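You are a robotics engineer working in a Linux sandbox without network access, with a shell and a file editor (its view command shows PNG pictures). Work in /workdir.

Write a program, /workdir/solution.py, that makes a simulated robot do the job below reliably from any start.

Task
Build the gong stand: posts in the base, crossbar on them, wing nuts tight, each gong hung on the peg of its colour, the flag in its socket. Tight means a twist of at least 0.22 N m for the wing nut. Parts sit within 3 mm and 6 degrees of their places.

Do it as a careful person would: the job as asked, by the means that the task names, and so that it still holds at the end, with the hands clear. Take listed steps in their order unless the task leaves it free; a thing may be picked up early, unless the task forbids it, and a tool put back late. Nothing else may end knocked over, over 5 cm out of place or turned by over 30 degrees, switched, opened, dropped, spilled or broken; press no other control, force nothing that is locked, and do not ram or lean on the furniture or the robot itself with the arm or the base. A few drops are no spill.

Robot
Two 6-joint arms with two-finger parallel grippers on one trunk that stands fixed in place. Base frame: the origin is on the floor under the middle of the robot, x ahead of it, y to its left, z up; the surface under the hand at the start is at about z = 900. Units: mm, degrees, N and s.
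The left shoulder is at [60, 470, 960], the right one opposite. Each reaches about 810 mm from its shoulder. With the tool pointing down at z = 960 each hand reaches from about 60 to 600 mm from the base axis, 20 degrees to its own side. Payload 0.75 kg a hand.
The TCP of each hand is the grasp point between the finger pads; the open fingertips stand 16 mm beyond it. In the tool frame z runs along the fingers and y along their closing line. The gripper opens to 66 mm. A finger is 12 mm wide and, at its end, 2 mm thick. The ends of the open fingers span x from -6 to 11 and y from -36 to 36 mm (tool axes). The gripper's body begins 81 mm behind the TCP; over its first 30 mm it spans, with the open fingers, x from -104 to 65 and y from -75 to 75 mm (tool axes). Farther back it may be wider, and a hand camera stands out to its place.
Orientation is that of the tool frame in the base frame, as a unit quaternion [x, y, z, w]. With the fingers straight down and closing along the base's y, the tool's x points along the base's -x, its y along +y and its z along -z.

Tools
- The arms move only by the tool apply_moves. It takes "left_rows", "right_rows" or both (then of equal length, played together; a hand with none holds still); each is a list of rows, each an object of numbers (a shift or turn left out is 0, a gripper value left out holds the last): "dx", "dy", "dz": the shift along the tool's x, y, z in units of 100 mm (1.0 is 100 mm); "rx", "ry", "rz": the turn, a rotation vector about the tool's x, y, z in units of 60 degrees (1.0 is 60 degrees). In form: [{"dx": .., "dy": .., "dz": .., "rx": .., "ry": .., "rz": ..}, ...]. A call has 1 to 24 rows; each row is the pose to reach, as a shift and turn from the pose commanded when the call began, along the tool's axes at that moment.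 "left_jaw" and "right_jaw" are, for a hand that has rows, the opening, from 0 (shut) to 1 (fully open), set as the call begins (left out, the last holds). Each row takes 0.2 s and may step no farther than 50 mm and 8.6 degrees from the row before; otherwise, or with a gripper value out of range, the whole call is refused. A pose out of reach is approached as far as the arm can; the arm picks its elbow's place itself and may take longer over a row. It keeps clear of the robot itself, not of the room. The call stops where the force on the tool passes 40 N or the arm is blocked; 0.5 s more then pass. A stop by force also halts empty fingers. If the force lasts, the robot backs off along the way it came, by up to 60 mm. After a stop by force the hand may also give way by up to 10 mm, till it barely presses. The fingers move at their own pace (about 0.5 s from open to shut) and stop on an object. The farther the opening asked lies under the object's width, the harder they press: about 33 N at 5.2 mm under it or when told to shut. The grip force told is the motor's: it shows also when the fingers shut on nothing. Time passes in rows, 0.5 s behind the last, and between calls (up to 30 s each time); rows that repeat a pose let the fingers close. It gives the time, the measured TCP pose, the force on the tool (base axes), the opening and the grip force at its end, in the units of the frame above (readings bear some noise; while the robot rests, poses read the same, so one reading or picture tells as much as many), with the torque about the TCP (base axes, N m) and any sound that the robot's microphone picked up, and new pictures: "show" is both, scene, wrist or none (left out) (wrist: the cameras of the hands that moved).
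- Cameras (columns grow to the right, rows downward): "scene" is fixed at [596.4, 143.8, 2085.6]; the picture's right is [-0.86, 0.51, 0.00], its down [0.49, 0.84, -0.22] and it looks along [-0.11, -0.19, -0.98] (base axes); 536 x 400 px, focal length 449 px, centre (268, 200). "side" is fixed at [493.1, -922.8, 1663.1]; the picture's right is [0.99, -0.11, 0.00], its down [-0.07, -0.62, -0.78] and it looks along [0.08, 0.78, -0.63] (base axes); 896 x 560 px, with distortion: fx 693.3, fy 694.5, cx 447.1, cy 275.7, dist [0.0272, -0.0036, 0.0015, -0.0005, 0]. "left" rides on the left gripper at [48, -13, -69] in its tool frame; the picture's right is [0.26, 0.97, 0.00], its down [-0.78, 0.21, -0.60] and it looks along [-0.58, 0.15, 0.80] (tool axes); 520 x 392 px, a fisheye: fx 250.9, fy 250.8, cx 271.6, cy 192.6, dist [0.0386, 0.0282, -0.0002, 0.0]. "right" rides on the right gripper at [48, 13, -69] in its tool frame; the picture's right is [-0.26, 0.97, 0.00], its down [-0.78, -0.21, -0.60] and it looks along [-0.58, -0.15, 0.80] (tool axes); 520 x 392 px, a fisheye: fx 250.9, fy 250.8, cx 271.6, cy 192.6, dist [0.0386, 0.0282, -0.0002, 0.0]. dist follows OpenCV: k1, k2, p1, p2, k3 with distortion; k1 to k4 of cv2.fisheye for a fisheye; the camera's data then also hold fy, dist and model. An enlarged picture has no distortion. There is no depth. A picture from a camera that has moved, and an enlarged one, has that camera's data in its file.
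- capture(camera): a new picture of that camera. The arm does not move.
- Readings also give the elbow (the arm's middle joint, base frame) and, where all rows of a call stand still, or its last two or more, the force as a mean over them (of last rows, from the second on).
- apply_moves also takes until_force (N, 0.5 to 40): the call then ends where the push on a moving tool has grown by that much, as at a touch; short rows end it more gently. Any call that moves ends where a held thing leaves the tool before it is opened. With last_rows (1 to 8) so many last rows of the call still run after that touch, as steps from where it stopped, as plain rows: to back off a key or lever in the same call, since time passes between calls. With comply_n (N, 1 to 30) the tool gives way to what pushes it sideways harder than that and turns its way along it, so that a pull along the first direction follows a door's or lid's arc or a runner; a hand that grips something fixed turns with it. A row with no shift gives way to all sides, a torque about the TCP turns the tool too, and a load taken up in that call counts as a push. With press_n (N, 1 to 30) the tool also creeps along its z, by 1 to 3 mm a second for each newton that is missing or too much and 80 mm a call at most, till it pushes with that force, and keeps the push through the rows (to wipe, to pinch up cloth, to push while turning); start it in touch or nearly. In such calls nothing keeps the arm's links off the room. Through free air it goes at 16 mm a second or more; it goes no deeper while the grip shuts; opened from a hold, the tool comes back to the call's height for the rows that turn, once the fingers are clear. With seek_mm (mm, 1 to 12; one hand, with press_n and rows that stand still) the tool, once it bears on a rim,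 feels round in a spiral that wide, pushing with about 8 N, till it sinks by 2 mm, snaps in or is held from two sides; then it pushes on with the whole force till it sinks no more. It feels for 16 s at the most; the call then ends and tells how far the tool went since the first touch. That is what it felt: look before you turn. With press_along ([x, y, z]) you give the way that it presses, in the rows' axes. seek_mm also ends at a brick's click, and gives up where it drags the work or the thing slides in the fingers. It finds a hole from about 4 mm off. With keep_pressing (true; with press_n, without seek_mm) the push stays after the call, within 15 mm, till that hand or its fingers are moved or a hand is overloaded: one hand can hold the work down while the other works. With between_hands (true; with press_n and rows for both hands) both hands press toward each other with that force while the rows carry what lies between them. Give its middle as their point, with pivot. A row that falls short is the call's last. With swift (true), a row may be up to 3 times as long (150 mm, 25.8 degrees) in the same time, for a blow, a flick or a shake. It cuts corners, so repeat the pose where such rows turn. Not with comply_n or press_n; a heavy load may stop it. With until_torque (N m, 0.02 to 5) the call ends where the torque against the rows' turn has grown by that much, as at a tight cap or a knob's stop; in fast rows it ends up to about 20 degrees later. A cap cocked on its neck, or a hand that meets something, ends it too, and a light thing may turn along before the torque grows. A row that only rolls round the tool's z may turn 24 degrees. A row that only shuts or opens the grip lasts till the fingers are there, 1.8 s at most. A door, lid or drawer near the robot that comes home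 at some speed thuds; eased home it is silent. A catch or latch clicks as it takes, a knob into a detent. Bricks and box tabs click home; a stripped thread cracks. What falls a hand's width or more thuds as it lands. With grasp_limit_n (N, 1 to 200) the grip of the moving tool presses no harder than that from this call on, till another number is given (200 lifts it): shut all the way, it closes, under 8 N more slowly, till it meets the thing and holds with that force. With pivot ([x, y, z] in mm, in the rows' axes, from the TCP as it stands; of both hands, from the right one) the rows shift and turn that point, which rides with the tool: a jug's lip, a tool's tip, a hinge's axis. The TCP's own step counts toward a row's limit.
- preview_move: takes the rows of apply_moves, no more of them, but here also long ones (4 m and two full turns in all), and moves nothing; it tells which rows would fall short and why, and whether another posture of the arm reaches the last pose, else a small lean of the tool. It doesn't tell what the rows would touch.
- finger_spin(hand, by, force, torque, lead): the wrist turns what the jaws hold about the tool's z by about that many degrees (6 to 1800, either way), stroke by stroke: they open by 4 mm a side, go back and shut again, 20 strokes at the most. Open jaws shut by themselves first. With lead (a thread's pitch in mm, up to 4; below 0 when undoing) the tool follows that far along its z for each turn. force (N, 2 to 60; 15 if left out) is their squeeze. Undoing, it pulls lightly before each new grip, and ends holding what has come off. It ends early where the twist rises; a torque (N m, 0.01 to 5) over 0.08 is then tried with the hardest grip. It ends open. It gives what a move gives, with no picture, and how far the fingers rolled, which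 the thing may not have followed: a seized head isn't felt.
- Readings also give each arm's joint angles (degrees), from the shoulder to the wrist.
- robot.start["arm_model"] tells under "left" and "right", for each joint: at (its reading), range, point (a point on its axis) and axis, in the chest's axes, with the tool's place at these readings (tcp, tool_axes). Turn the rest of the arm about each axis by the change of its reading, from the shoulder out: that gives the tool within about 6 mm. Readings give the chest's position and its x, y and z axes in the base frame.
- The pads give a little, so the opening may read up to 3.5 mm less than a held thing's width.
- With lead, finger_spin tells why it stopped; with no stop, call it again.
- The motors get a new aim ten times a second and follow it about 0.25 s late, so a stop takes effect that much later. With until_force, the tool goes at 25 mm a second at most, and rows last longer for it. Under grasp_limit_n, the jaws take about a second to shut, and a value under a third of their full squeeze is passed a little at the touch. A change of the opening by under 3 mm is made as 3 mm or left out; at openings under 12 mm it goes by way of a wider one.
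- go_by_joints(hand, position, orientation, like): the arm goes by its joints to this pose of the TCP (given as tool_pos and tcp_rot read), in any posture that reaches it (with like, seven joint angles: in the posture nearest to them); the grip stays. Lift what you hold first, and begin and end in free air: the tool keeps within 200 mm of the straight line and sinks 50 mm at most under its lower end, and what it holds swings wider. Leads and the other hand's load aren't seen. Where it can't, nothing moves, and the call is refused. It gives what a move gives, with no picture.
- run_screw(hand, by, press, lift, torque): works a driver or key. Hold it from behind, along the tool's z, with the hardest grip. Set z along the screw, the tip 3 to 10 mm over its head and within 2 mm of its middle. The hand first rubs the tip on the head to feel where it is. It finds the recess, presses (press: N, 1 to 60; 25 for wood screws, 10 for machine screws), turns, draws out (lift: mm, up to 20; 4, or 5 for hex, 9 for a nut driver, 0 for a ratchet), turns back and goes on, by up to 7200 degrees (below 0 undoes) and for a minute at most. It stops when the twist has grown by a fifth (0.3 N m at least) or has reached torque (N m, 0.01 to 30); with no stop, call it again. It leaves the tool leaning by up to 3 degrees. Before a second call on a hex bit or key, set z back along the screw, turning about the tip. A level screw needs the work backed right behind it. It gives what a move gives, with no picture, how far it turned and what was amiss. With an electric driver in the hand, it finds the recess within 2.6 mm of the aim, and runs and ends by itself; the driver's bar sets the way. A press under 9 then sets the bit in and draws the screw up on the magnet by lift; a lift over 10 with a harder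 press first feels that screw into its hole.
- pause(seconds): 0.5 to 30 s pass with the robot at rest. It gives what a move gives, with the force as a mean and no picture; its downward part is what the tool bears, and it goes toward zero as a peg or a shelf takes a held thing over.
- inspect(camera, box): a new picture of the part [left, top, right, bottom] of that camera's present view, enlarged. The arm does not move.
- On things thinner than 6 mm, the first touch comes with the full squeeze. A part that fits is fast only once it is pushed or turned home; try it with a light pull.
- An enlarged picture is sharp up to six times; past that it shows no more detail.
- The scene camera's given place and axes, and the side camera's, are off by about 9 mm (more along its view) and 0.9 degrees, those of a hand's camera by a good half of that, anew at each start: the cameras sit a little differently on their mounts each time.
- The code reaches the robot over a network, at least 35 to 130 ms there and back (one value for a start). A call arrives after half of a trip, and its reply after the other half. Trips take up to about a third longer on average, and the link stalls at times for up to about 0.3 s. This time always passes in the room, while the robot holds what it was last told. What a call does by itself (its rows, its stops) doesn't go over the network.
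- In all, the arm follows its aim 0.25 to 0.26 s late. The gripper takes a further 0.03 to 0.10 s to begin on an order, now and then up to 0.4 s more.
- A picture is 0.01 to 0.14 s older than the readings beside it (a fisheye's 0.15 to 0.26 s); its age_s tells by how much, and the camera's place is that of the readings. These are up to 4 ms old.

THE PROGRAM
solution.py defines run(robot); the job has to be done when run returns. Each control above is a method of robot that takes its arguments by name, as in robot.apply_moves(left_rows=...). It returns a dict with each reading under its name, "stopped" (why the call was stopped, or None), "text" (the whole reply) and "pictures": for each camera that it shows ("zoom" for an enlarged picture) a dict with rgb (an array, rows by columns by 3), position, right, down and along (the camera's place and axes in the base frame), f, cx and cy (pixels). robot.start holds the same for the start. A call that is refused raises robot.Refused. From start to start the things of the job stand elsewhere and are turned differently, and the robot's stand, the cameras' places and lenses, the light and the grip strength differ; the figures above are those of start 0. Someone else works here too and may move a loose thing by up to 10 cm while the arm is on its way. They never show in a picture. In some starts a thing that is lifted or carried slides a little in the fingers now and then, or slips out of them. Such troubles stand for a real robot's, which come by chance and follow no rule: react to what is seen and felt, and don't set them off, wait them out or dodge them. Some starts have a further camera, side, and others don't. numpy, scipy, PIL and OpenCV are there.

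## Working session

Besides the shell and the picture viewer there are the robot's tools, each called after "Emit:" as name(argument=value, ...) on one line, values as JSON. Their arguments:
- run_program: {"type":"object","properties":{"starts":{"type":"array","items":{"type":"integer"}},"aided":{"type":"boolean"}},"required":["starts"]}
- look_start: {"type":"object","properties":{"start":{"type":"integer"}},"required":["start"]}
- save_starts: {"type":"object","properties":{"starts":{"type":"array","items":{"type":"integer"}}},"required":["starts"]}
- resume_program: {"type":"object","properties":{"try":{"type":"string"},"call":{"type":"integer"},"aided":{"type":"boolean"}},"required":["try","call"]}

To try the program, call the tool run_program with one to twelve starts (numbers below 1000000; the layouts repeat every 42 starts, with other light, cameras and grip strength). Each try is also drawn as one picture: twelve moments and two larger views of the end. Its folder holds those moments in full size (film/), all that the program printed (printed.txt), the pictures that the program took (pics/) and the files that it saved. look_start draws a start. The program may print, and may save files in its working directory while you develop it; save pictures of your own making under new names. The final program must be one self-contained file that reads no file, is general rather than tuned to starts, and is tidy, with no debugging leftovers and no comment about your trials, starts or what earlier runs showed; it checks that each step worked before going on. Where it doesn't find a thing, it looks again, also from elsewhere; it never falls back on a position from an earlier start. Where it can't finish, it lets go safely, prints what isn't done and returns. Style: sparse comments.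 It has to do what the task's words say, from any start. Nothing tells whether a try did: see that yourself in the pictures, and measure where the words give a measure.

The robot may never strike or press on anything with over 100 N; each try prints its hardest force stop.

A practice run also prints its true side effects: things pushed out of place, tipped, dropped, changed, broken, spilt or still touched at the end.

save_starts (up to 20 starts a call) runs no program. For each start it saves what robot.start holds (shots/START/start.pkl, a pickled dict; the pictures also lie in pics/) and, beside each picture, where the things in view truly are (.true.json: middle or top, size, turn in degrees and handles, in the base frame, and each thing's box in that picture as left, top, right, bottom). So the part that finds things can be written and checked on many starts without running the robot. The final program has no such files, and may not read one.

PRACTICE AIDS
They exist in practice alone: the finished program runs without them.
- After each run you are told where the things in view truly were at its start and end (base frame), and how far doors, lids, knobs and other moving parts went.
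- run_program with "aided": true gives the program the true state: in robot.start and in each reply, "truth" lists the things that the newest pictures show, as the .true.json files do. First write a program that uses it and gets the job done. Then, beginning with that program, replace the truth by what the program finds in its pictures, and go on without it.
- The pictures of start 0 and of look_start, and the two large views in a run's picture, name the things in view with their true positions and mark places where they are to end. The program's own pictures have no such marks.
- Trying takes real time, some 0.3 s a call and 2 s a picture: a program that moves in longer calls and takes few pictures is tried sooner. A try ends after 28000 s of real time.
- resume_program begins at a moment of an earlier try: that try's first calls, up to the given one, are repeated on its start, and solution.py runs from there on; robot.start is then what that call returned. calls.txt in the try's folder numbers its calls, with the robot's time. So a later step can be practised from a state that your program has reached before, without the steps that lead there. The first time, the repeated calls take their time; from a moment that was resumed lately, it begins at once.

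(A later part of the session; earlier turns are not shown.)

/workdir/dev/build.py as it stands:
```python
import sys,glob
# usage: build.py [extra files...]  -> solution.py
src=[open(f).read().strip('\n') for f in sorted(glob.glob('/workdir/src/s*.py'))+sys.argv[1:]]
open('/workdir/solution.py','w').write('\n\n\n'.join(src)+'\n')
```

View /workdir/dev/m.png

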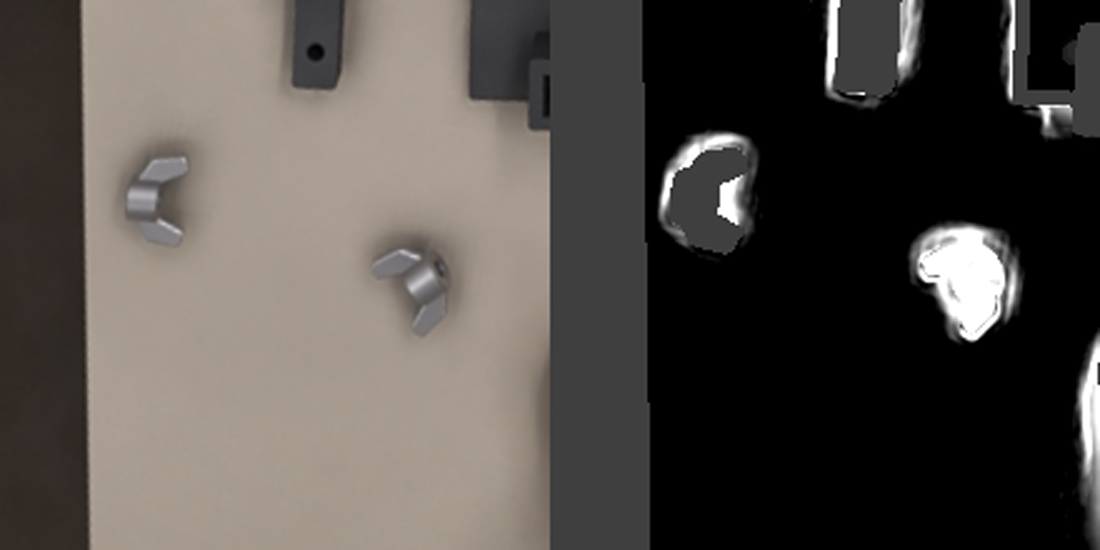

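```bash
cd /workdir; grep -n -E "TROUBLE|HUNT|locate|STEP|SOUND|spots" runs/041_start100/log.txt | sed -n 4,34p | cut -c1-170
```

```text
297:[281 483/558] STEP 3 a wing nut on its stud
301:[286 503/577] TROUBLE Lost the wing nut is not where it was thought to be reach_for<pick<bring<fetch<start_nut<attempt 
302:[286 503/577] STEP 3 a wing nut on its stud
303:[303 517/633] spots scene wing nut [ 361. -156.  924.] [[350.0, -224.0, 910.0], [463.0, -185.0, 911.0], [479.0, 22.0, 911.0], [477.0, -28.0, 911.0]]
304:[308 553/660] HUNT 0.57 10s [ 350. -224.  910.] [ 350. -226.  908.] [0.2 1.  0. ]
308:[310 564/666] locate 81.3s  wing nut  None [ 349. -226.  908.]
360:[377 682/783] STEP 4 a wing nut on its stud
364:[383 704/801] TROUBLE Lost the wing nut is not where it was thought to be reach_for<pick<bring<fetch<start_nut<attempt 
365:[383 704/801] STEP 4 a wing nut on its stud
366:[400 721/838] spots scene wing nut [ 362. -162.  909.] [[467.0, -183.0, 911.0], [602.0, -98.0, 911.0], [482.0, 22.0, 911.0], [480.0, -20.0, 911.0]]
367:[405 757/860] HUNT 0.60 4s [ 467. -183.  911.] [ 464. -198.  909.] [ 0.  1. -0.]
371:[407 766/865] locate 55.2s  wing nut  None [ 464. -198.  908.]
383:[427 823/927] TROUBLE Lost the wing nut is not where it was thought to be bring<fetch<start_nut<attempt 
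384:[427 823/927] STEP 4 a wing nut on its stud
385:[442 830/960] spots scene wing nut [ 441. -167.  925.] [[444.0, -152.0, 911.0], [604.0, -96.0, 911.0], [480.0, -22.0, 911.0], [482.0, 20.0, 911.0]]
386:[447 865/982] HUNT 0.56 5s [ 444. -152.  911.] [ 441. -155.  908.] [ 0.3 -1.  -0. ]
390:[449 875/988] locate 57.8s  wing nut  None [ 441. -155.  909.]
399:[466 914/1024] TROUBLE Slipped the wing nut slipped from the right hand review<send<_send2<_send4<play<follow<travel<go<enter<start_nut<attempt 
400:[466 914/1024] STEP 4 a wing nut on its stud
411:[487 931/1063] spots scene wing nut [ 471.  -96. 1092.] [[505.0, 58.0, 918.0], [604.0, -96.0, 911.0], [483.0, 23.0, 911.0], [480.0, -20.0, 911.0]]
412:[492 966/1086] HUNT -0.08 5s [505.  58. 918.] [500.  58. 905.] [1.  0.2 0.1]
413:[497 980/1102] HUNT 0.20 5s [604. -96. 911.] [ 594. -121.  919.] [ 0.9 -0.1  0.3]
414:[502 994/1115] HUNT -0.16 3s [483.  23. 911.] [500.  -6. 901.] [ 0.8 -0.6 -0. ]
415:[507 1010/1131] HUNT 0.18 4s [480. -20. 911.] [497. -36. 918.] [ 0.9 -0.4  0.1]
416:[510 1022/1141] spots right wing nut [ 471.  -96. 1092.] [[471.0, -96.0, 912.0]]
417:[515 1036/1156] HUNT 0.07 4s [471. -96. 912.] [ 500. -120.  903.] [-0.2 -1.  -0.1]
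418:[517 1046/1164] spots right wing nut [ 471.  -96. 1092.] [[678.0, -30.0, 908.0], [610.0, -158.0, 910.0], [797.0, -102.0, 907.0], [519.0, -133.0, 911.0]]
419:[522 1063/1182] HUNT 0.28 6s [678. -30. 908.] [694. -29. 917.] [-0.6  0.4  0.7]
420:[527 1082/1202] HUNT 0.17 6s [ 610. -158.  910.] [ 602. -151.  916.] [-0.9 -0.4  0.2]
421:[529 1092/1209] spots right wing nut [ 471.  -96. 1092.] []
422:[531 1095/1213] spots left wing nut [ 471.  -96. 1092.] [[522.0, -27.0, 916.0], [545.0, 36.0, 917.0], [507.0, -77.0, 916.0], [437.0, 234.0, 912.0]]
```

```bash
cd /workdir; cd dev; export PYTHONPATH=.:$PYTHONPATH; python3 build.py; python3 lint.py; python3 build.py h.py m1.py; cat m1.py
```

```text
unused []
undefined set()
lines 2988 long []
over120 0
624 # Rows of z, least and most x, inner and outer y of a finger
860 # Degrees that each joint gives way: per metre of lever to elbow, wrist and tool, per litre of load, and by friction
1482 # Gleams and threads drown the outline in a very close picture; few edges, or edges far off, may be chance.
1978 # Only the fingers stay dark through all the pictures.
[(2974, 'print("The %s hand can\'t withdraw yet: %s." % (arm.name, trouble))'), (2984, 'print("Gave up: %s." % trouble)'), (2987, 'print("Not done: %s." % ", ".join(left) if left else "The gong stand is built.")')]
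_run=run
@guarded
def run(robot):
    _run(robot); summary()
```

Emit:
run_program(starts=[108,109,110,111,112,113,126,127])

```text
start 108: the program ran to its end; ended at 1864 s after 1076 calls; force stops 0; side effects: none; picture: runs/042_start108/film.png
truly, at the start (base frame, mm): gong stand base middle [526.0, -98.0, 917.0], turned -88.0 degrees; square post middle [512.0, -306.0, 974.0], turned -101.0 degrees; square post middle [502.0, -355.0, 974.0], turned -101.0 degrees; white gong middle [388.0, 216.0, 942.0], turned -88.0 degrees; yellow gong middle [466.0, 161.0, 940.0], turned -88.0 degrees; orange gong middle [462.0, 277.0, 938.0], turned -88.0 degrees; red gong middle [386.0, 274.0, 936.0], turned -88.0 degrees; green gong middle [464.0, 219.0, 935.0], turned -88.0 degrees; blue gong middle [390.0, 158.0, 933.0], turned -88.0 degrees; crossbar middle [400.0, -201.0, 914.0], turned 82.0 degrees; wind flag middle [489.0, -420.0, 942.0], turned -101.0 degrees; wing nut middle [384.0, -415.0, 908.0], turned -137.0 degrees; wing nut middle [397.0, -479.0, 908.0], turned -27.0 degrees; slotted gong holder middle [426.0, 217.0, 908.0], turned -88.0 degrees; post holder middle [502.0, -355.0, 912.0], turned -101.0 degrees; wax tin lid middle [625.0, -220.0, 919.0], turned -90.0 degrees
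truly, at the end (base frame, mm): gong stand base middle [476.0, -81.0, 917.0], turned -71.0 degrees; square post middle [431.0, 46.0, 977.0], turned 17.0 degrees; square post middle [520.0, -209.0, 977.0], turned -73.0 degrees; white gong middle [417.0, 6.0, 1003.0], turned -71.0 degrees; yellow gong middle [434.0, -37.0, 1005.0], turned 110.0 degrees; orange gong middle [448.0, -78.0, 1007.0], turned 109.0 degrees; red gong middle [461.0, -115.0, 1009.0], turned -71.0 degrees; green gong middle [474.0, -151.0, 1011.0], turned 109.0 degrees; blue gong middle [487.0, -186.0, 1012.0], turned 109.0 degrees; crossbar middle [463.0, -85.0, 1034.0], turned -70.0 degrees; wind flag middle [480.0, -98.0, 1070.0], turned -70.0 degrees; wing nut middle [431.0, 46.0, 1045.0], turned 118.0 degrees; wing nut middle [520.0, -209.0, 1045.0], turned 151.0 degrees; post holder middle [502.0, -355.0, 912.0], turned -101.0 degrees; empty rifle magazine middle [625.0, 585.0, 927.0], turned -78.0 degrees; hex key middle [625.0, 480.0, 902.0], turned -70.0 degrees
truly, parts that move: top store unit drawer slides from 0 (shut) to 475 (open) mm: 0 at the start, 0 to 0 on the way, 0 at the end
The gong stand is built.
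troubles [('Slipped the crossbar slipped from the right ', 1), ('Lost the wing nut is not where it was though', 1)] sim 1864.4
calls 1076 real 1967

start 109: the program ran to its end; ended at 1765 s after 1021 calls; force stops 0; side effects: none; picture: runs/042_start109/film.png
truly, at the start (base frame, mm): gong stand base middle [498.0, -81.0, 917.0], turned -95.0 degrees; square post middle [506.0, -360.0, 974.0], turned -121.0 degrees; square post middle [481.0, -402.0, 974.0], turned -121.0 degrees; white gong middle [410.0, 219.0, 942.0], turned -110.0 degrees; yellow gong middle [462.0, 139.0, 940.0], turned -110.0 degrees; orange gong middle [502.0, 248.0, 938.0], turned -110.0 degrees; red gong middle [430.0, 274.0, 936.0], turned -110.0 degrees; green gong middle [482.0, 193.0, 935.0], turned -110.0 degrees; blue gong middle [390.0, 165.0, 933.0], turned -110.0 degrees; crossbar middle [399.0, -152.0, 914.0], turned -91.0 degrees; wind flag middle [447.0, -460.0, 942.0], turned -121.0 degrees; wing nut middle [543.0, -270.0, 908.0], turned -102.0 degrees; wing nut middle [581.0, -451.0, 908.0], turned -41.0 degrees; slotted gong holder middle [446.0, 206.0, 908.0], turned -110.0 degrees; post holder middle [481.0, -403.0, 912.0], turned -121.0 degrees; rifle scope middle [675.0, 42.0, 929.0], turned -88.0 degrees
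truly, at the end (base frame, mm): gong stand base middle [452.0, -81.0, 917.0], turned -77.0 degrees; square post middle [422.0, 51.0, 977.0], turned 10.0 degrees; square post middle [481.0, -213.0, 977.0], turned -79.0 degrees; white gong middle [404.0, 12.0, 1003.0], turned -78.0 degrees; yellow gong middle [414.0, -33.0, 1005.0], turned -78.0 degrees; orange gong middle [424.0, -75.0, 1007.0], turned 102.0 degrees; red gong middle [432.0, -114.0, 1009.0], turned 102.0 degrees; green gong middle [441.0, -151.0, 1011.0], turned -77.0 degrees; blue gong middle [449.0, -187.0, 1012.0], turned 102.0 degrees; crossbar middle [438.0, -84.0, 1034.0], turned -77.0 degrees; wind flag middle [454.0, -97.0, 1071.0], turned -77.0 degrees; wing nut middle [422.0, 51.0, 1045.0], turned 98.0 degrees; wing nut middle [480.0, -213.0, 1045.0], turned 172.0 degrees; post holder middle [479.0, -404.0, 912.0], turned -121.0 degrees; empty rifle magazine middle [625.0, 585.0, 927.0], turned -78.0 degrees; hex key middle [625.0, 480.0, 902.0], turned -70.0 degrees
truly, parts that move: kitchen scale tare button slides from 0 (shut) to 2 (open) mm: -0 at the start, -0 to -0 on the way, -0 at the end; top store unit drawer slides from 0 (shut) to 475 (open) mm: 0 at the start, 0 to 0 on the way, 0 at the end
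The gong stand is built.
troubles [] sim 1764.8
calls 1021 real 1857

start 110: the program ran to its end; ended at 1606 s after 963 calls; force stops 0; side effects: none; picture: runs/042_start110/film.png
truly, at the start (base frame, mm): gong stand base middle [444.0, -58.0, 917.0], turned -84.0 degrees; square post middle [476.0, -295.0, 974.0], turned -73.0 degrees; square post middle [491.0, -343.0, 974.0], turned -73.0 degrees; white gong middle [403.0, 274.0, 942.0], turned -82.0 degrees; yellow gong middle [486.0, 227.0, 940.0], turned -82.0 degrees; orange gong middle [470.0, 342.0, 938.0], turned -82.0 degrees; red gong middle [394.0, 331.0, 936.0], turned -82.0 degrees; green gong middle [478.0, 284.0, 935.0], turned -82.0 degrees; blue gong middle [411.0, 216.0, 933.0], turned -82.0 degrees; crossbar middle [324.0, -65.0, 914.0], turned -91.0 degrees; wind flag middle [510.0, -407.0, 942.0], turned -73.0 degrees; wing nut middle [373.0, -257.0, 908.0], turned 166.0 degrees; wing nut middle [379.0, -363.0, 908.0], turned 109.0 degrees; post holder middle [491.0, -343.0, 912.0], turned -73.0 degrees; wax tin lid middle [575.0, -170.0, 919.0], turned -90.0 degrees; felt wax dauber middle [565.0, -245.0, 927.0], turned -90.0 degrees
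truly, at the end (base frame, mm): gong stand base middle [444.0, -58.0, 917.0], turned -84.0 degrees; square post middle [431.0, 76.0, 977.0], turned 93.0 degrees; square post middle [457.0, -193.0, 977.0], turned 93.0 degrees; white gong middle [409.0, 41.0, 1003.0], turned -84.0 degrees; yellow gong middle [413.0, -6.0, 1005.0], turned -84.0 degrees; orange gong middle [417.0, -49.0, 1007.0], turned -84.0 degrees; red gong middle [422.0, -89.0, 1009.0], turned 95.0 degrees; green gong middle [425.0, -126.0, 1011.0], turned 95.0 degrees; blue gong middle [429.0, -163.0, 1012.0], turned 95.0 degrees; crossbar middle [430.0, -60.0, 1034.0], turned -84.0 degrees; wind flag middle [445.0, -73.0, 1071.0], turned -84.0 degrees; wing nut middle [430.0, 76.0, 1045.0], turned 89.0 degrees; wing nut middle [457.0, -193.0, 1045.0], turned 146.0 degrees; empty rifle magazine middle [575.0, 635.0, 927.0], turned -78.0 degrees; hex key middle [575.0, 530.0, 902.0], turned -70.0 degrees; post holder middle [490.0, -343.0, 912.0], turned -73.0 degrees
The gong stand is built.
troubles [('Slipped the green gong slipped from the left', 1)] sim 1605.8
calls 963 real 1714

start 111: the program ran to its end; ended at 1717 s after 973 calls; force stops 0; side effects: none; picture: runs/042_start111/film.png
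truly, at the start (base frame, mm): gong stand base middle [521.0, -43.0, 917.0], turned -88.0 degrees; square post middle [487.0, -294.0, 974.0], turned -83.0 degrees; square post middle [493.0, -344.0, 974.0], turned -83.0 degrees; white gong middle [420.0, 282.0, 942.0], turned -102.0 degrees; yellow gong middle [483.0, 210.0, 940.0], turned -102.0 degrees; orange gong middle [506.0, 323.0, 938.0], turned -102.0 degrees; red gong middle [432.0, 339.0, 936.0], turned -102.0 degrees; green gong middle [495.0, 267.0, 935.0], turned -102.0 degrees; blue gong middle [409.0, 225.0, 933.0], turned -102.0 degrees; crossbar middle [398.0, -94.0, 914.0], turned -87.0 degrees; wind flag middle [501.0, -410.0, 942.0], turned -83.0 degrees; wing nut middle [398.0, -280.0, 908.0], turned -43.0 degrees; wing nut middle [371.0, -426.0, 908.0], turned 177.0 degrees; slotted gong holder middle [457.0, 274.0, 908.0], turned -102.0 degrees; post holder middle [493.0, -344.0, 912.0], turned -83.0 degrees; wax tin lid middle [625.0, -170.0, 919.0], turned -90.0 degrees
truly, at the end (base frame, mm): gong stand base middle [494.0, -43.0, 917.0], turned -78.0 degrees; square post middle [466.0, 89.0, 977.0], turned 9.0 degrees; square post middle [520.0, -176.0, 977.0], turned -81.0 degrees; white gong middle [448.0, 51.0, 1003.0], turned -78.0 degrees; yellow gong middle [457.0, 5.0, 1005.0], turned -78.0 degrees; orange gong middle [466.0, -37.0, 1007.0], turned 103.0 degrees; red gong middle [475.0, -76.0, 1009.0], turned 101.0 degrees; green gong middle [483.0, -113.0, 1011.0], turned 101.0 degrees; blue gong middle [490.0, -149.0, 1012.0], turned 102.0 degrees; crossbar middle [480.0, -46.0, 1034.0], turned -78.0 degrees; wind flag middle [496.0, -61.0, 1070.0], turned -78.0 degrees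; wing nut middle [466.0, 89.0, 1045.0], turned 98.0 degrees; wing nut middle [520.0, -176.0, 1045.0], turned 159.0 degrees; post holder middle [493.0, -344.0, 912.0], turned -83.0 degrees; slotted gong holder middle [457.0, 274.0, 908.0], turned -101.0 degrees; empty rifle magazine middle [625.0, 635.0, 927.0], turned -78.0 degrees
truly, parts that move: top store unit drawer slides from 0 (shut) to 475 (open) mm: 0 at the start, 0 to 0 on the way, 0 at the end
The gong stand is built.
troubles [] sim 1716.7
calls 973 real 1822

start 112: the program ran to its end; ended at 1743 s after 1027 calls; force stops 0; side effects: none; picture: runs/042_start112/film.png
truly, at the start (base frame, mm): gong stand base middle [393.0, -40.0, 917.0], turned -86.0 degrees; square post middle [423.0, -242.0, 974.0], turned -85.0 degrees; square post middle [427.0, -292.0, 974.0], turned -85.0 degrees; white gong middle [326.0, 281.0, 942.0], turned -124.0 degrees; yellow gong middle [357.0, 191.0, 940.0], turned -124.0 degrees; orange gong middle [422.0, 287.0, 938.0], turned -124.0 degrees; red gong middle [359.0, 329.0, 936.0], turned -124.0 degrees; green gong middle [389.0, 239.0, 935.0], turned -124.0 degrees; blue gong middle [294.0, 233.0, 933.0], turned -124.0 degrees; crossbar middle [278.0, -64.0, 914.0], turned -89.0 degrees; wind flag middle [433.0, -358.0, 942.0], turned -85.0 degrees; wing nut middle [276.0, -253.0, 908.0], turned -121.0 degrees; wing nut middle [482.0, -406.0, 908.0], turned -1.0 degrees; slotted gong holder middle [358.0, 260.0, 908.0], turned -124.0 degrees; post holder middle [427.0, -292.0, 912.0], turned -85.0 degrees; wax tin lid middle [525.0, -170.0, 919.0], turned -90.0 degrees
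truly, at the end (base frame, mm): gong stand base middle [393.0, -40.0, 917.0], turned -86.0 degrees; square post middle [384.0, 95.0, 977.0], turned -179.0 degrees; square post middle [401.0, -174.0, 977.0], turned -179.0 degrees; white gong middle [362.0, 62.0, 1003.0], turned -86.0 degrees; yellow gong middle [365.0, 15.0, 1005.0], turned -87.0 degrees; orange gong middle [368.0, -28.0, 1007.0], turned -86.0 degrees; red gong middle [370.0, -68.0, 1009.0], turned -86.0 degrees; green gong middle [372.0, -106.0, 1011.0], turned -86.0 degrees; blue gong middle [375.0, -143.0, 1012.0], turned -87.0 degrees; crossbar middle [380.0, -39.0, 1034.0], turned -86.0 degrees; wind flag middle [394.0, -54.0, 1071.0], turned -87.0 degrees; wing nut middle [384.0, 95.0, 1045.0], turned 90.0 degrees; wing nut middle [401.0, -174.0, 1045.0], turned 45.0 degrees; empty rifle magazine middle [525.0, 635.0, 927.0], turned -78.0 degrees; hex key middle [525.0, 530.0, 902.0], turned -70.0 degrees; slotted gong holder middle [356.0, 260.0, 908.0], turned -124.0 degrees
truly, parts that move: top store unit drawer slides from 0 (shut) to 475 (open) mm: 0 at the start, 0 to 0 on the way, 0 at the end
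The gong stand is built.
troubles [('Slipped the post slipped from the right hand', 1), ('Lost the blue gong is not where it was thoug', 1)] sim 1742.6
calls 1027 real 1933

start 113: the program ran to its end; ended at 1855 s after 1098 calls; force stops 0; side effects: none; picture: runs/042_start113/film.png
truly, at the start (base frame, mm): gong stand base middle [552.0, -85.0, 917.0], turned -81.0 degrees; square post middle [557.0, -297.0, 974.0], turned -117.0 degrees; square post middle [535.0, -342.0, 974.0], turned -117.0 degrees; white gong middle [448.0, 210.0, 942.0], turned -81.0 degrees; yellow gong middle [532.0, 165.0, 940.0], turned -81.0 degrees; orange gong middle [515.0, 279.0, 938.0], turned -81.0 degrees; red gong middle [440.0, 268.0, 936.0], turned -81.0 degrees; green gong middle [524.0, 222.0, 935.0], turned -81.0 degrees; blue gong middle [457.0, 153.0, 933.0], turned -81.0 degrees; crossbar middle [433.0, -72.0, 914.0], turned -91.0 degrees; wind flag middle [505.0, -402.0, 942.0], turned -117.0 degrees; wing nut middle [436.0, -277.0, 908.0], turned -178.0 degrees; wing nut middle [426.0, -367.0, 908.0], turned 26.0 degrees; empty rifle magazine middle [675.0, 585.0, 927.0], turned -78.0 degrees
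truly, at the end (base frame, mm): gong stand base middle [486.0, -69.0, 917.0], turned -67.0 degrees; square post middle [433.0, 56.0, 977.0], turned -70.0 degrees; square post middle [538.0, -193.0, 977.0], turned -70.0 degrees; white gong middle [422.0, 15.0, 1003.0], turned -69.0 degrees; yellow gong middle [441.0, -28.0, 1005.0], turned 114.0 degrees; orange gong middle [458.0, -68.0, 1007.0], turned 112.0 degrees; red gong middle [473.0, -105.0, 1009.0], turned 113.0 degrees; green gong middle [488.0, -139.0, 1011.0], turned 113.0 degrees; blue gong middle [503.0, -174.0, 1012.0], turned 112.0 degrees; crossbar middle [473.0, -74.0, 1034.0], turned -67.0 degrees; wind flag middle [492.0, -84.0, 1071.0], turned -67.0 degrees; wing nut middle [433.0, 56.0, 1045.0], turned 113.0 degrees; wing nut middle [538.0, -193.0, 1045.0], turned 140.0 degrees; post holder middle [534.0, -344.0, 912.0], turned -117.0 degrees; empty rifle magazine middle [675.0, 585.0, 927.0], turned -78.0 degrees
truly, parts that move: kitchen scale tare button slides from 0 (shut) to 2 (open) mm: -0 at the start, -0 to -0 on the way, -0 at the end; top store unit drawer slides from 0 (shut) to 475 (open) mm: 0 at the start, 0 to 0 on the way, 0 at the end
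The gong stand is built.
troubles [] sim 1854.7
calls 1098 real 1943

start 126: the program ran to its end; ended at 1559 s after 905 calls; force stops 0; side effects: none; picture: runs/042_start126/film.png
truly, at the start (base frame, mm): gong stand base middle [459.0, -84.0, 917.0], turned -94.0 degrees; square post middle [431.0, -331.0, 974.0], turned -71.0 degrees; square post middle [447.0, -378.0, 974.0], turned -71.0 degrees; white gong middle [376.0, 212.0, 942.0], turned -69.0 degrees; yellow gong middle [467.0, 184.0, 940.0], turned -69.0 degrees; orange gong middle [426.0, 293.0, 938.0], turned -69.0 degrees; red gong middle [355.0, 266.0, 936.0], turned -69.0 degrees; green gong middle [447.0, 238.0, 935.0], turned -69.0 degrees; blue gong middle [396.0, 157.0, 933.0], turned -69.0 degrees; crossbar middle [347.0, -89.0, 914.0], turned -81.0 degrees; wind flag middle [469.0, -441.0, 942.0], turned -71.0 degrees; wing nut middle [362.0, -395.0, 908.0], turned -79.0 degrees; wing nut middle [331.0, -284.0, 908.0], turned 41.0 degrees; slotted gong holder middle [411.0, 225.0, 908.0], turned -69.0 degrees; rifle scope middle [625.0, 42.0, 929.0], turned -88.0 degrees; post holder middle [447.0, -378.0, 912.0], turned -71.0 degrees
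truly, at the end (base frame, mm): gong stand base middle [438.0, -80.0, 917.0], turned -86.0 degrees; square post middle [429.0, 55.0, 977.0], turned 91.0 degrees; square post middle [446.0, -215.0, 977.0], turned 1.0 degrees; white gong middle [405.0, 19.0, 1003.0], turned -86.0 degrees; yellow gong middle [409.0, -28.0, 1005.0], turned -86.0 degrees; orange gong middle [412.0, -71.0, 1007.0], turned -86.0 degrees; red gong middle [415.0, -110.0, 1009.0], turned 93.0 degrees; green gong middle [417.0, -148.0, 1011.0], turned 93.0 degrees; blue gong middle [419.0, -185.0, 1012.0], turned -87.0 degrees; crossbar middle [424.0, -82.0, 1034.0], turned -86.0 degrees; wind flag middle [438.0, -98.0, 1071.0], turned -86.0 degrees; wing nut middle [446.0, -215.0, 1045.0], turned 164.0 degrees; wing nut middle [429.0, 55.0, 1045.0], turned 93.0 degrees; post holder middle [447.0, -378.0, 912.0], turned -71.0 degrees; empty rifle magazine middle [575.0, 585.0, 927.0], turned -78.0 degrees; hex key middle [575.0, 480.0, 902.0], turned -70.0 degrees
truly, parts that move: kitchen scale tare button slides from 0 (shut) to 2 (open) mm: -0 at the start, -0 to -0 on the way, -0 at the end
The gong stand is built.
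troubles [] sim 1559.0
calls 905 real 1675

start 127: the program ran to its end; ended at 1580 s after 915 calls; force stops 0; side effects: none; picture: runs/042_start127/film.png
truly, at the start (base frame, mm): gong stand base middle [411.0, -41.0, 917.0], turned -95.0 degrees; square post middle [458.0, -310.0, 974.0], turned -105.0 degrees; square post middle [445.0, -358.0, 974.0], turned -105.0 degrees; white gong middle [304.0, 236.0, 942.0], turned -91.0 degrees; yellow gong middle [379.0, 177.0, 940.0], turned -91.0 degrees; orange gong middle [382.0, 292.0, 938.0], turned -91.0 degrees; red gong middle [306.0, 294.0, 936.0], turned -91.0 degrees; green gong middle [380.0, 235.0, 935.0], turned -91.0 degrees; blue gong middle [303.0, 179.0, 933.0], turned -91.0 degrees; crossbar middle [290.0, -39.0, 914.0], turned -87.0 degrees; wind flag middle [428.0, -423.0, 942.0], turned -105.0 degrees; wing nut middle [315.0, -316.0, 908.0], turned 150.0 degrees; wing nut middle [340.0, -406.0, 908.0], turned -143.0 degrees; slotted gong holder middle [342.0, 236.0, 908.0], turned -91.0 degrees; wax tin lid middle [525.0, -170.0, 919.0], turned -90.0 degrees; paste wax tin middle [525.0, -170.0, 910.0], turned -90.0 degrees
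truly, at the end (base frame, mm): gong stand base middle [411.0, -41.0, 917.0], turned -95.0 degrees; square post middle [423.0, 94.0, 977.0], turned -8.0 degrees; square post middle [398.0, -175.0, 977.0], turned -98.0 degrees; white gong middle [395.0, 64.0, 1003.0], turned -95.0 degrees; yellow gong middle [392.0, 17.0, 1005.0], turned -95.0 degrees; orange gong middle [388.0, -26.0, 1007.0], turned -95.0 degrees; red gong middle [384.0, -66.0, 1009.0], turned -95.0 degrees; green gong middle [380.0, -103.0, 1011.0], turned 84.0 degrees; blue gong middle [376.0, -140.0, 1012.0], turned 84.0 degrees; crossbar middle [398.0, -39.0, 1034.0], turned -95.0 degrees; wind flag middle [409.0, -56.0, 1071.0], turned -96.0 degrees; wing nut middle [423.0, 94.0, 1045.0], turned 83.0 degrees; wing nut middle [398.0, -175.0, 1045.0], turned 156.0 degrees; empty rifle magazine middle [525.0, 635.0, 927.0], turned -78.0 degrees; hex key middle [525.0, 530.0, 902.0], turned -70.0 degrees; post holder middle [442.0, -358.0, 912.0], turned -104.0 degrees
The gong stand is built.
troubles [] sim 1580.3
calls 915 real 1745
```

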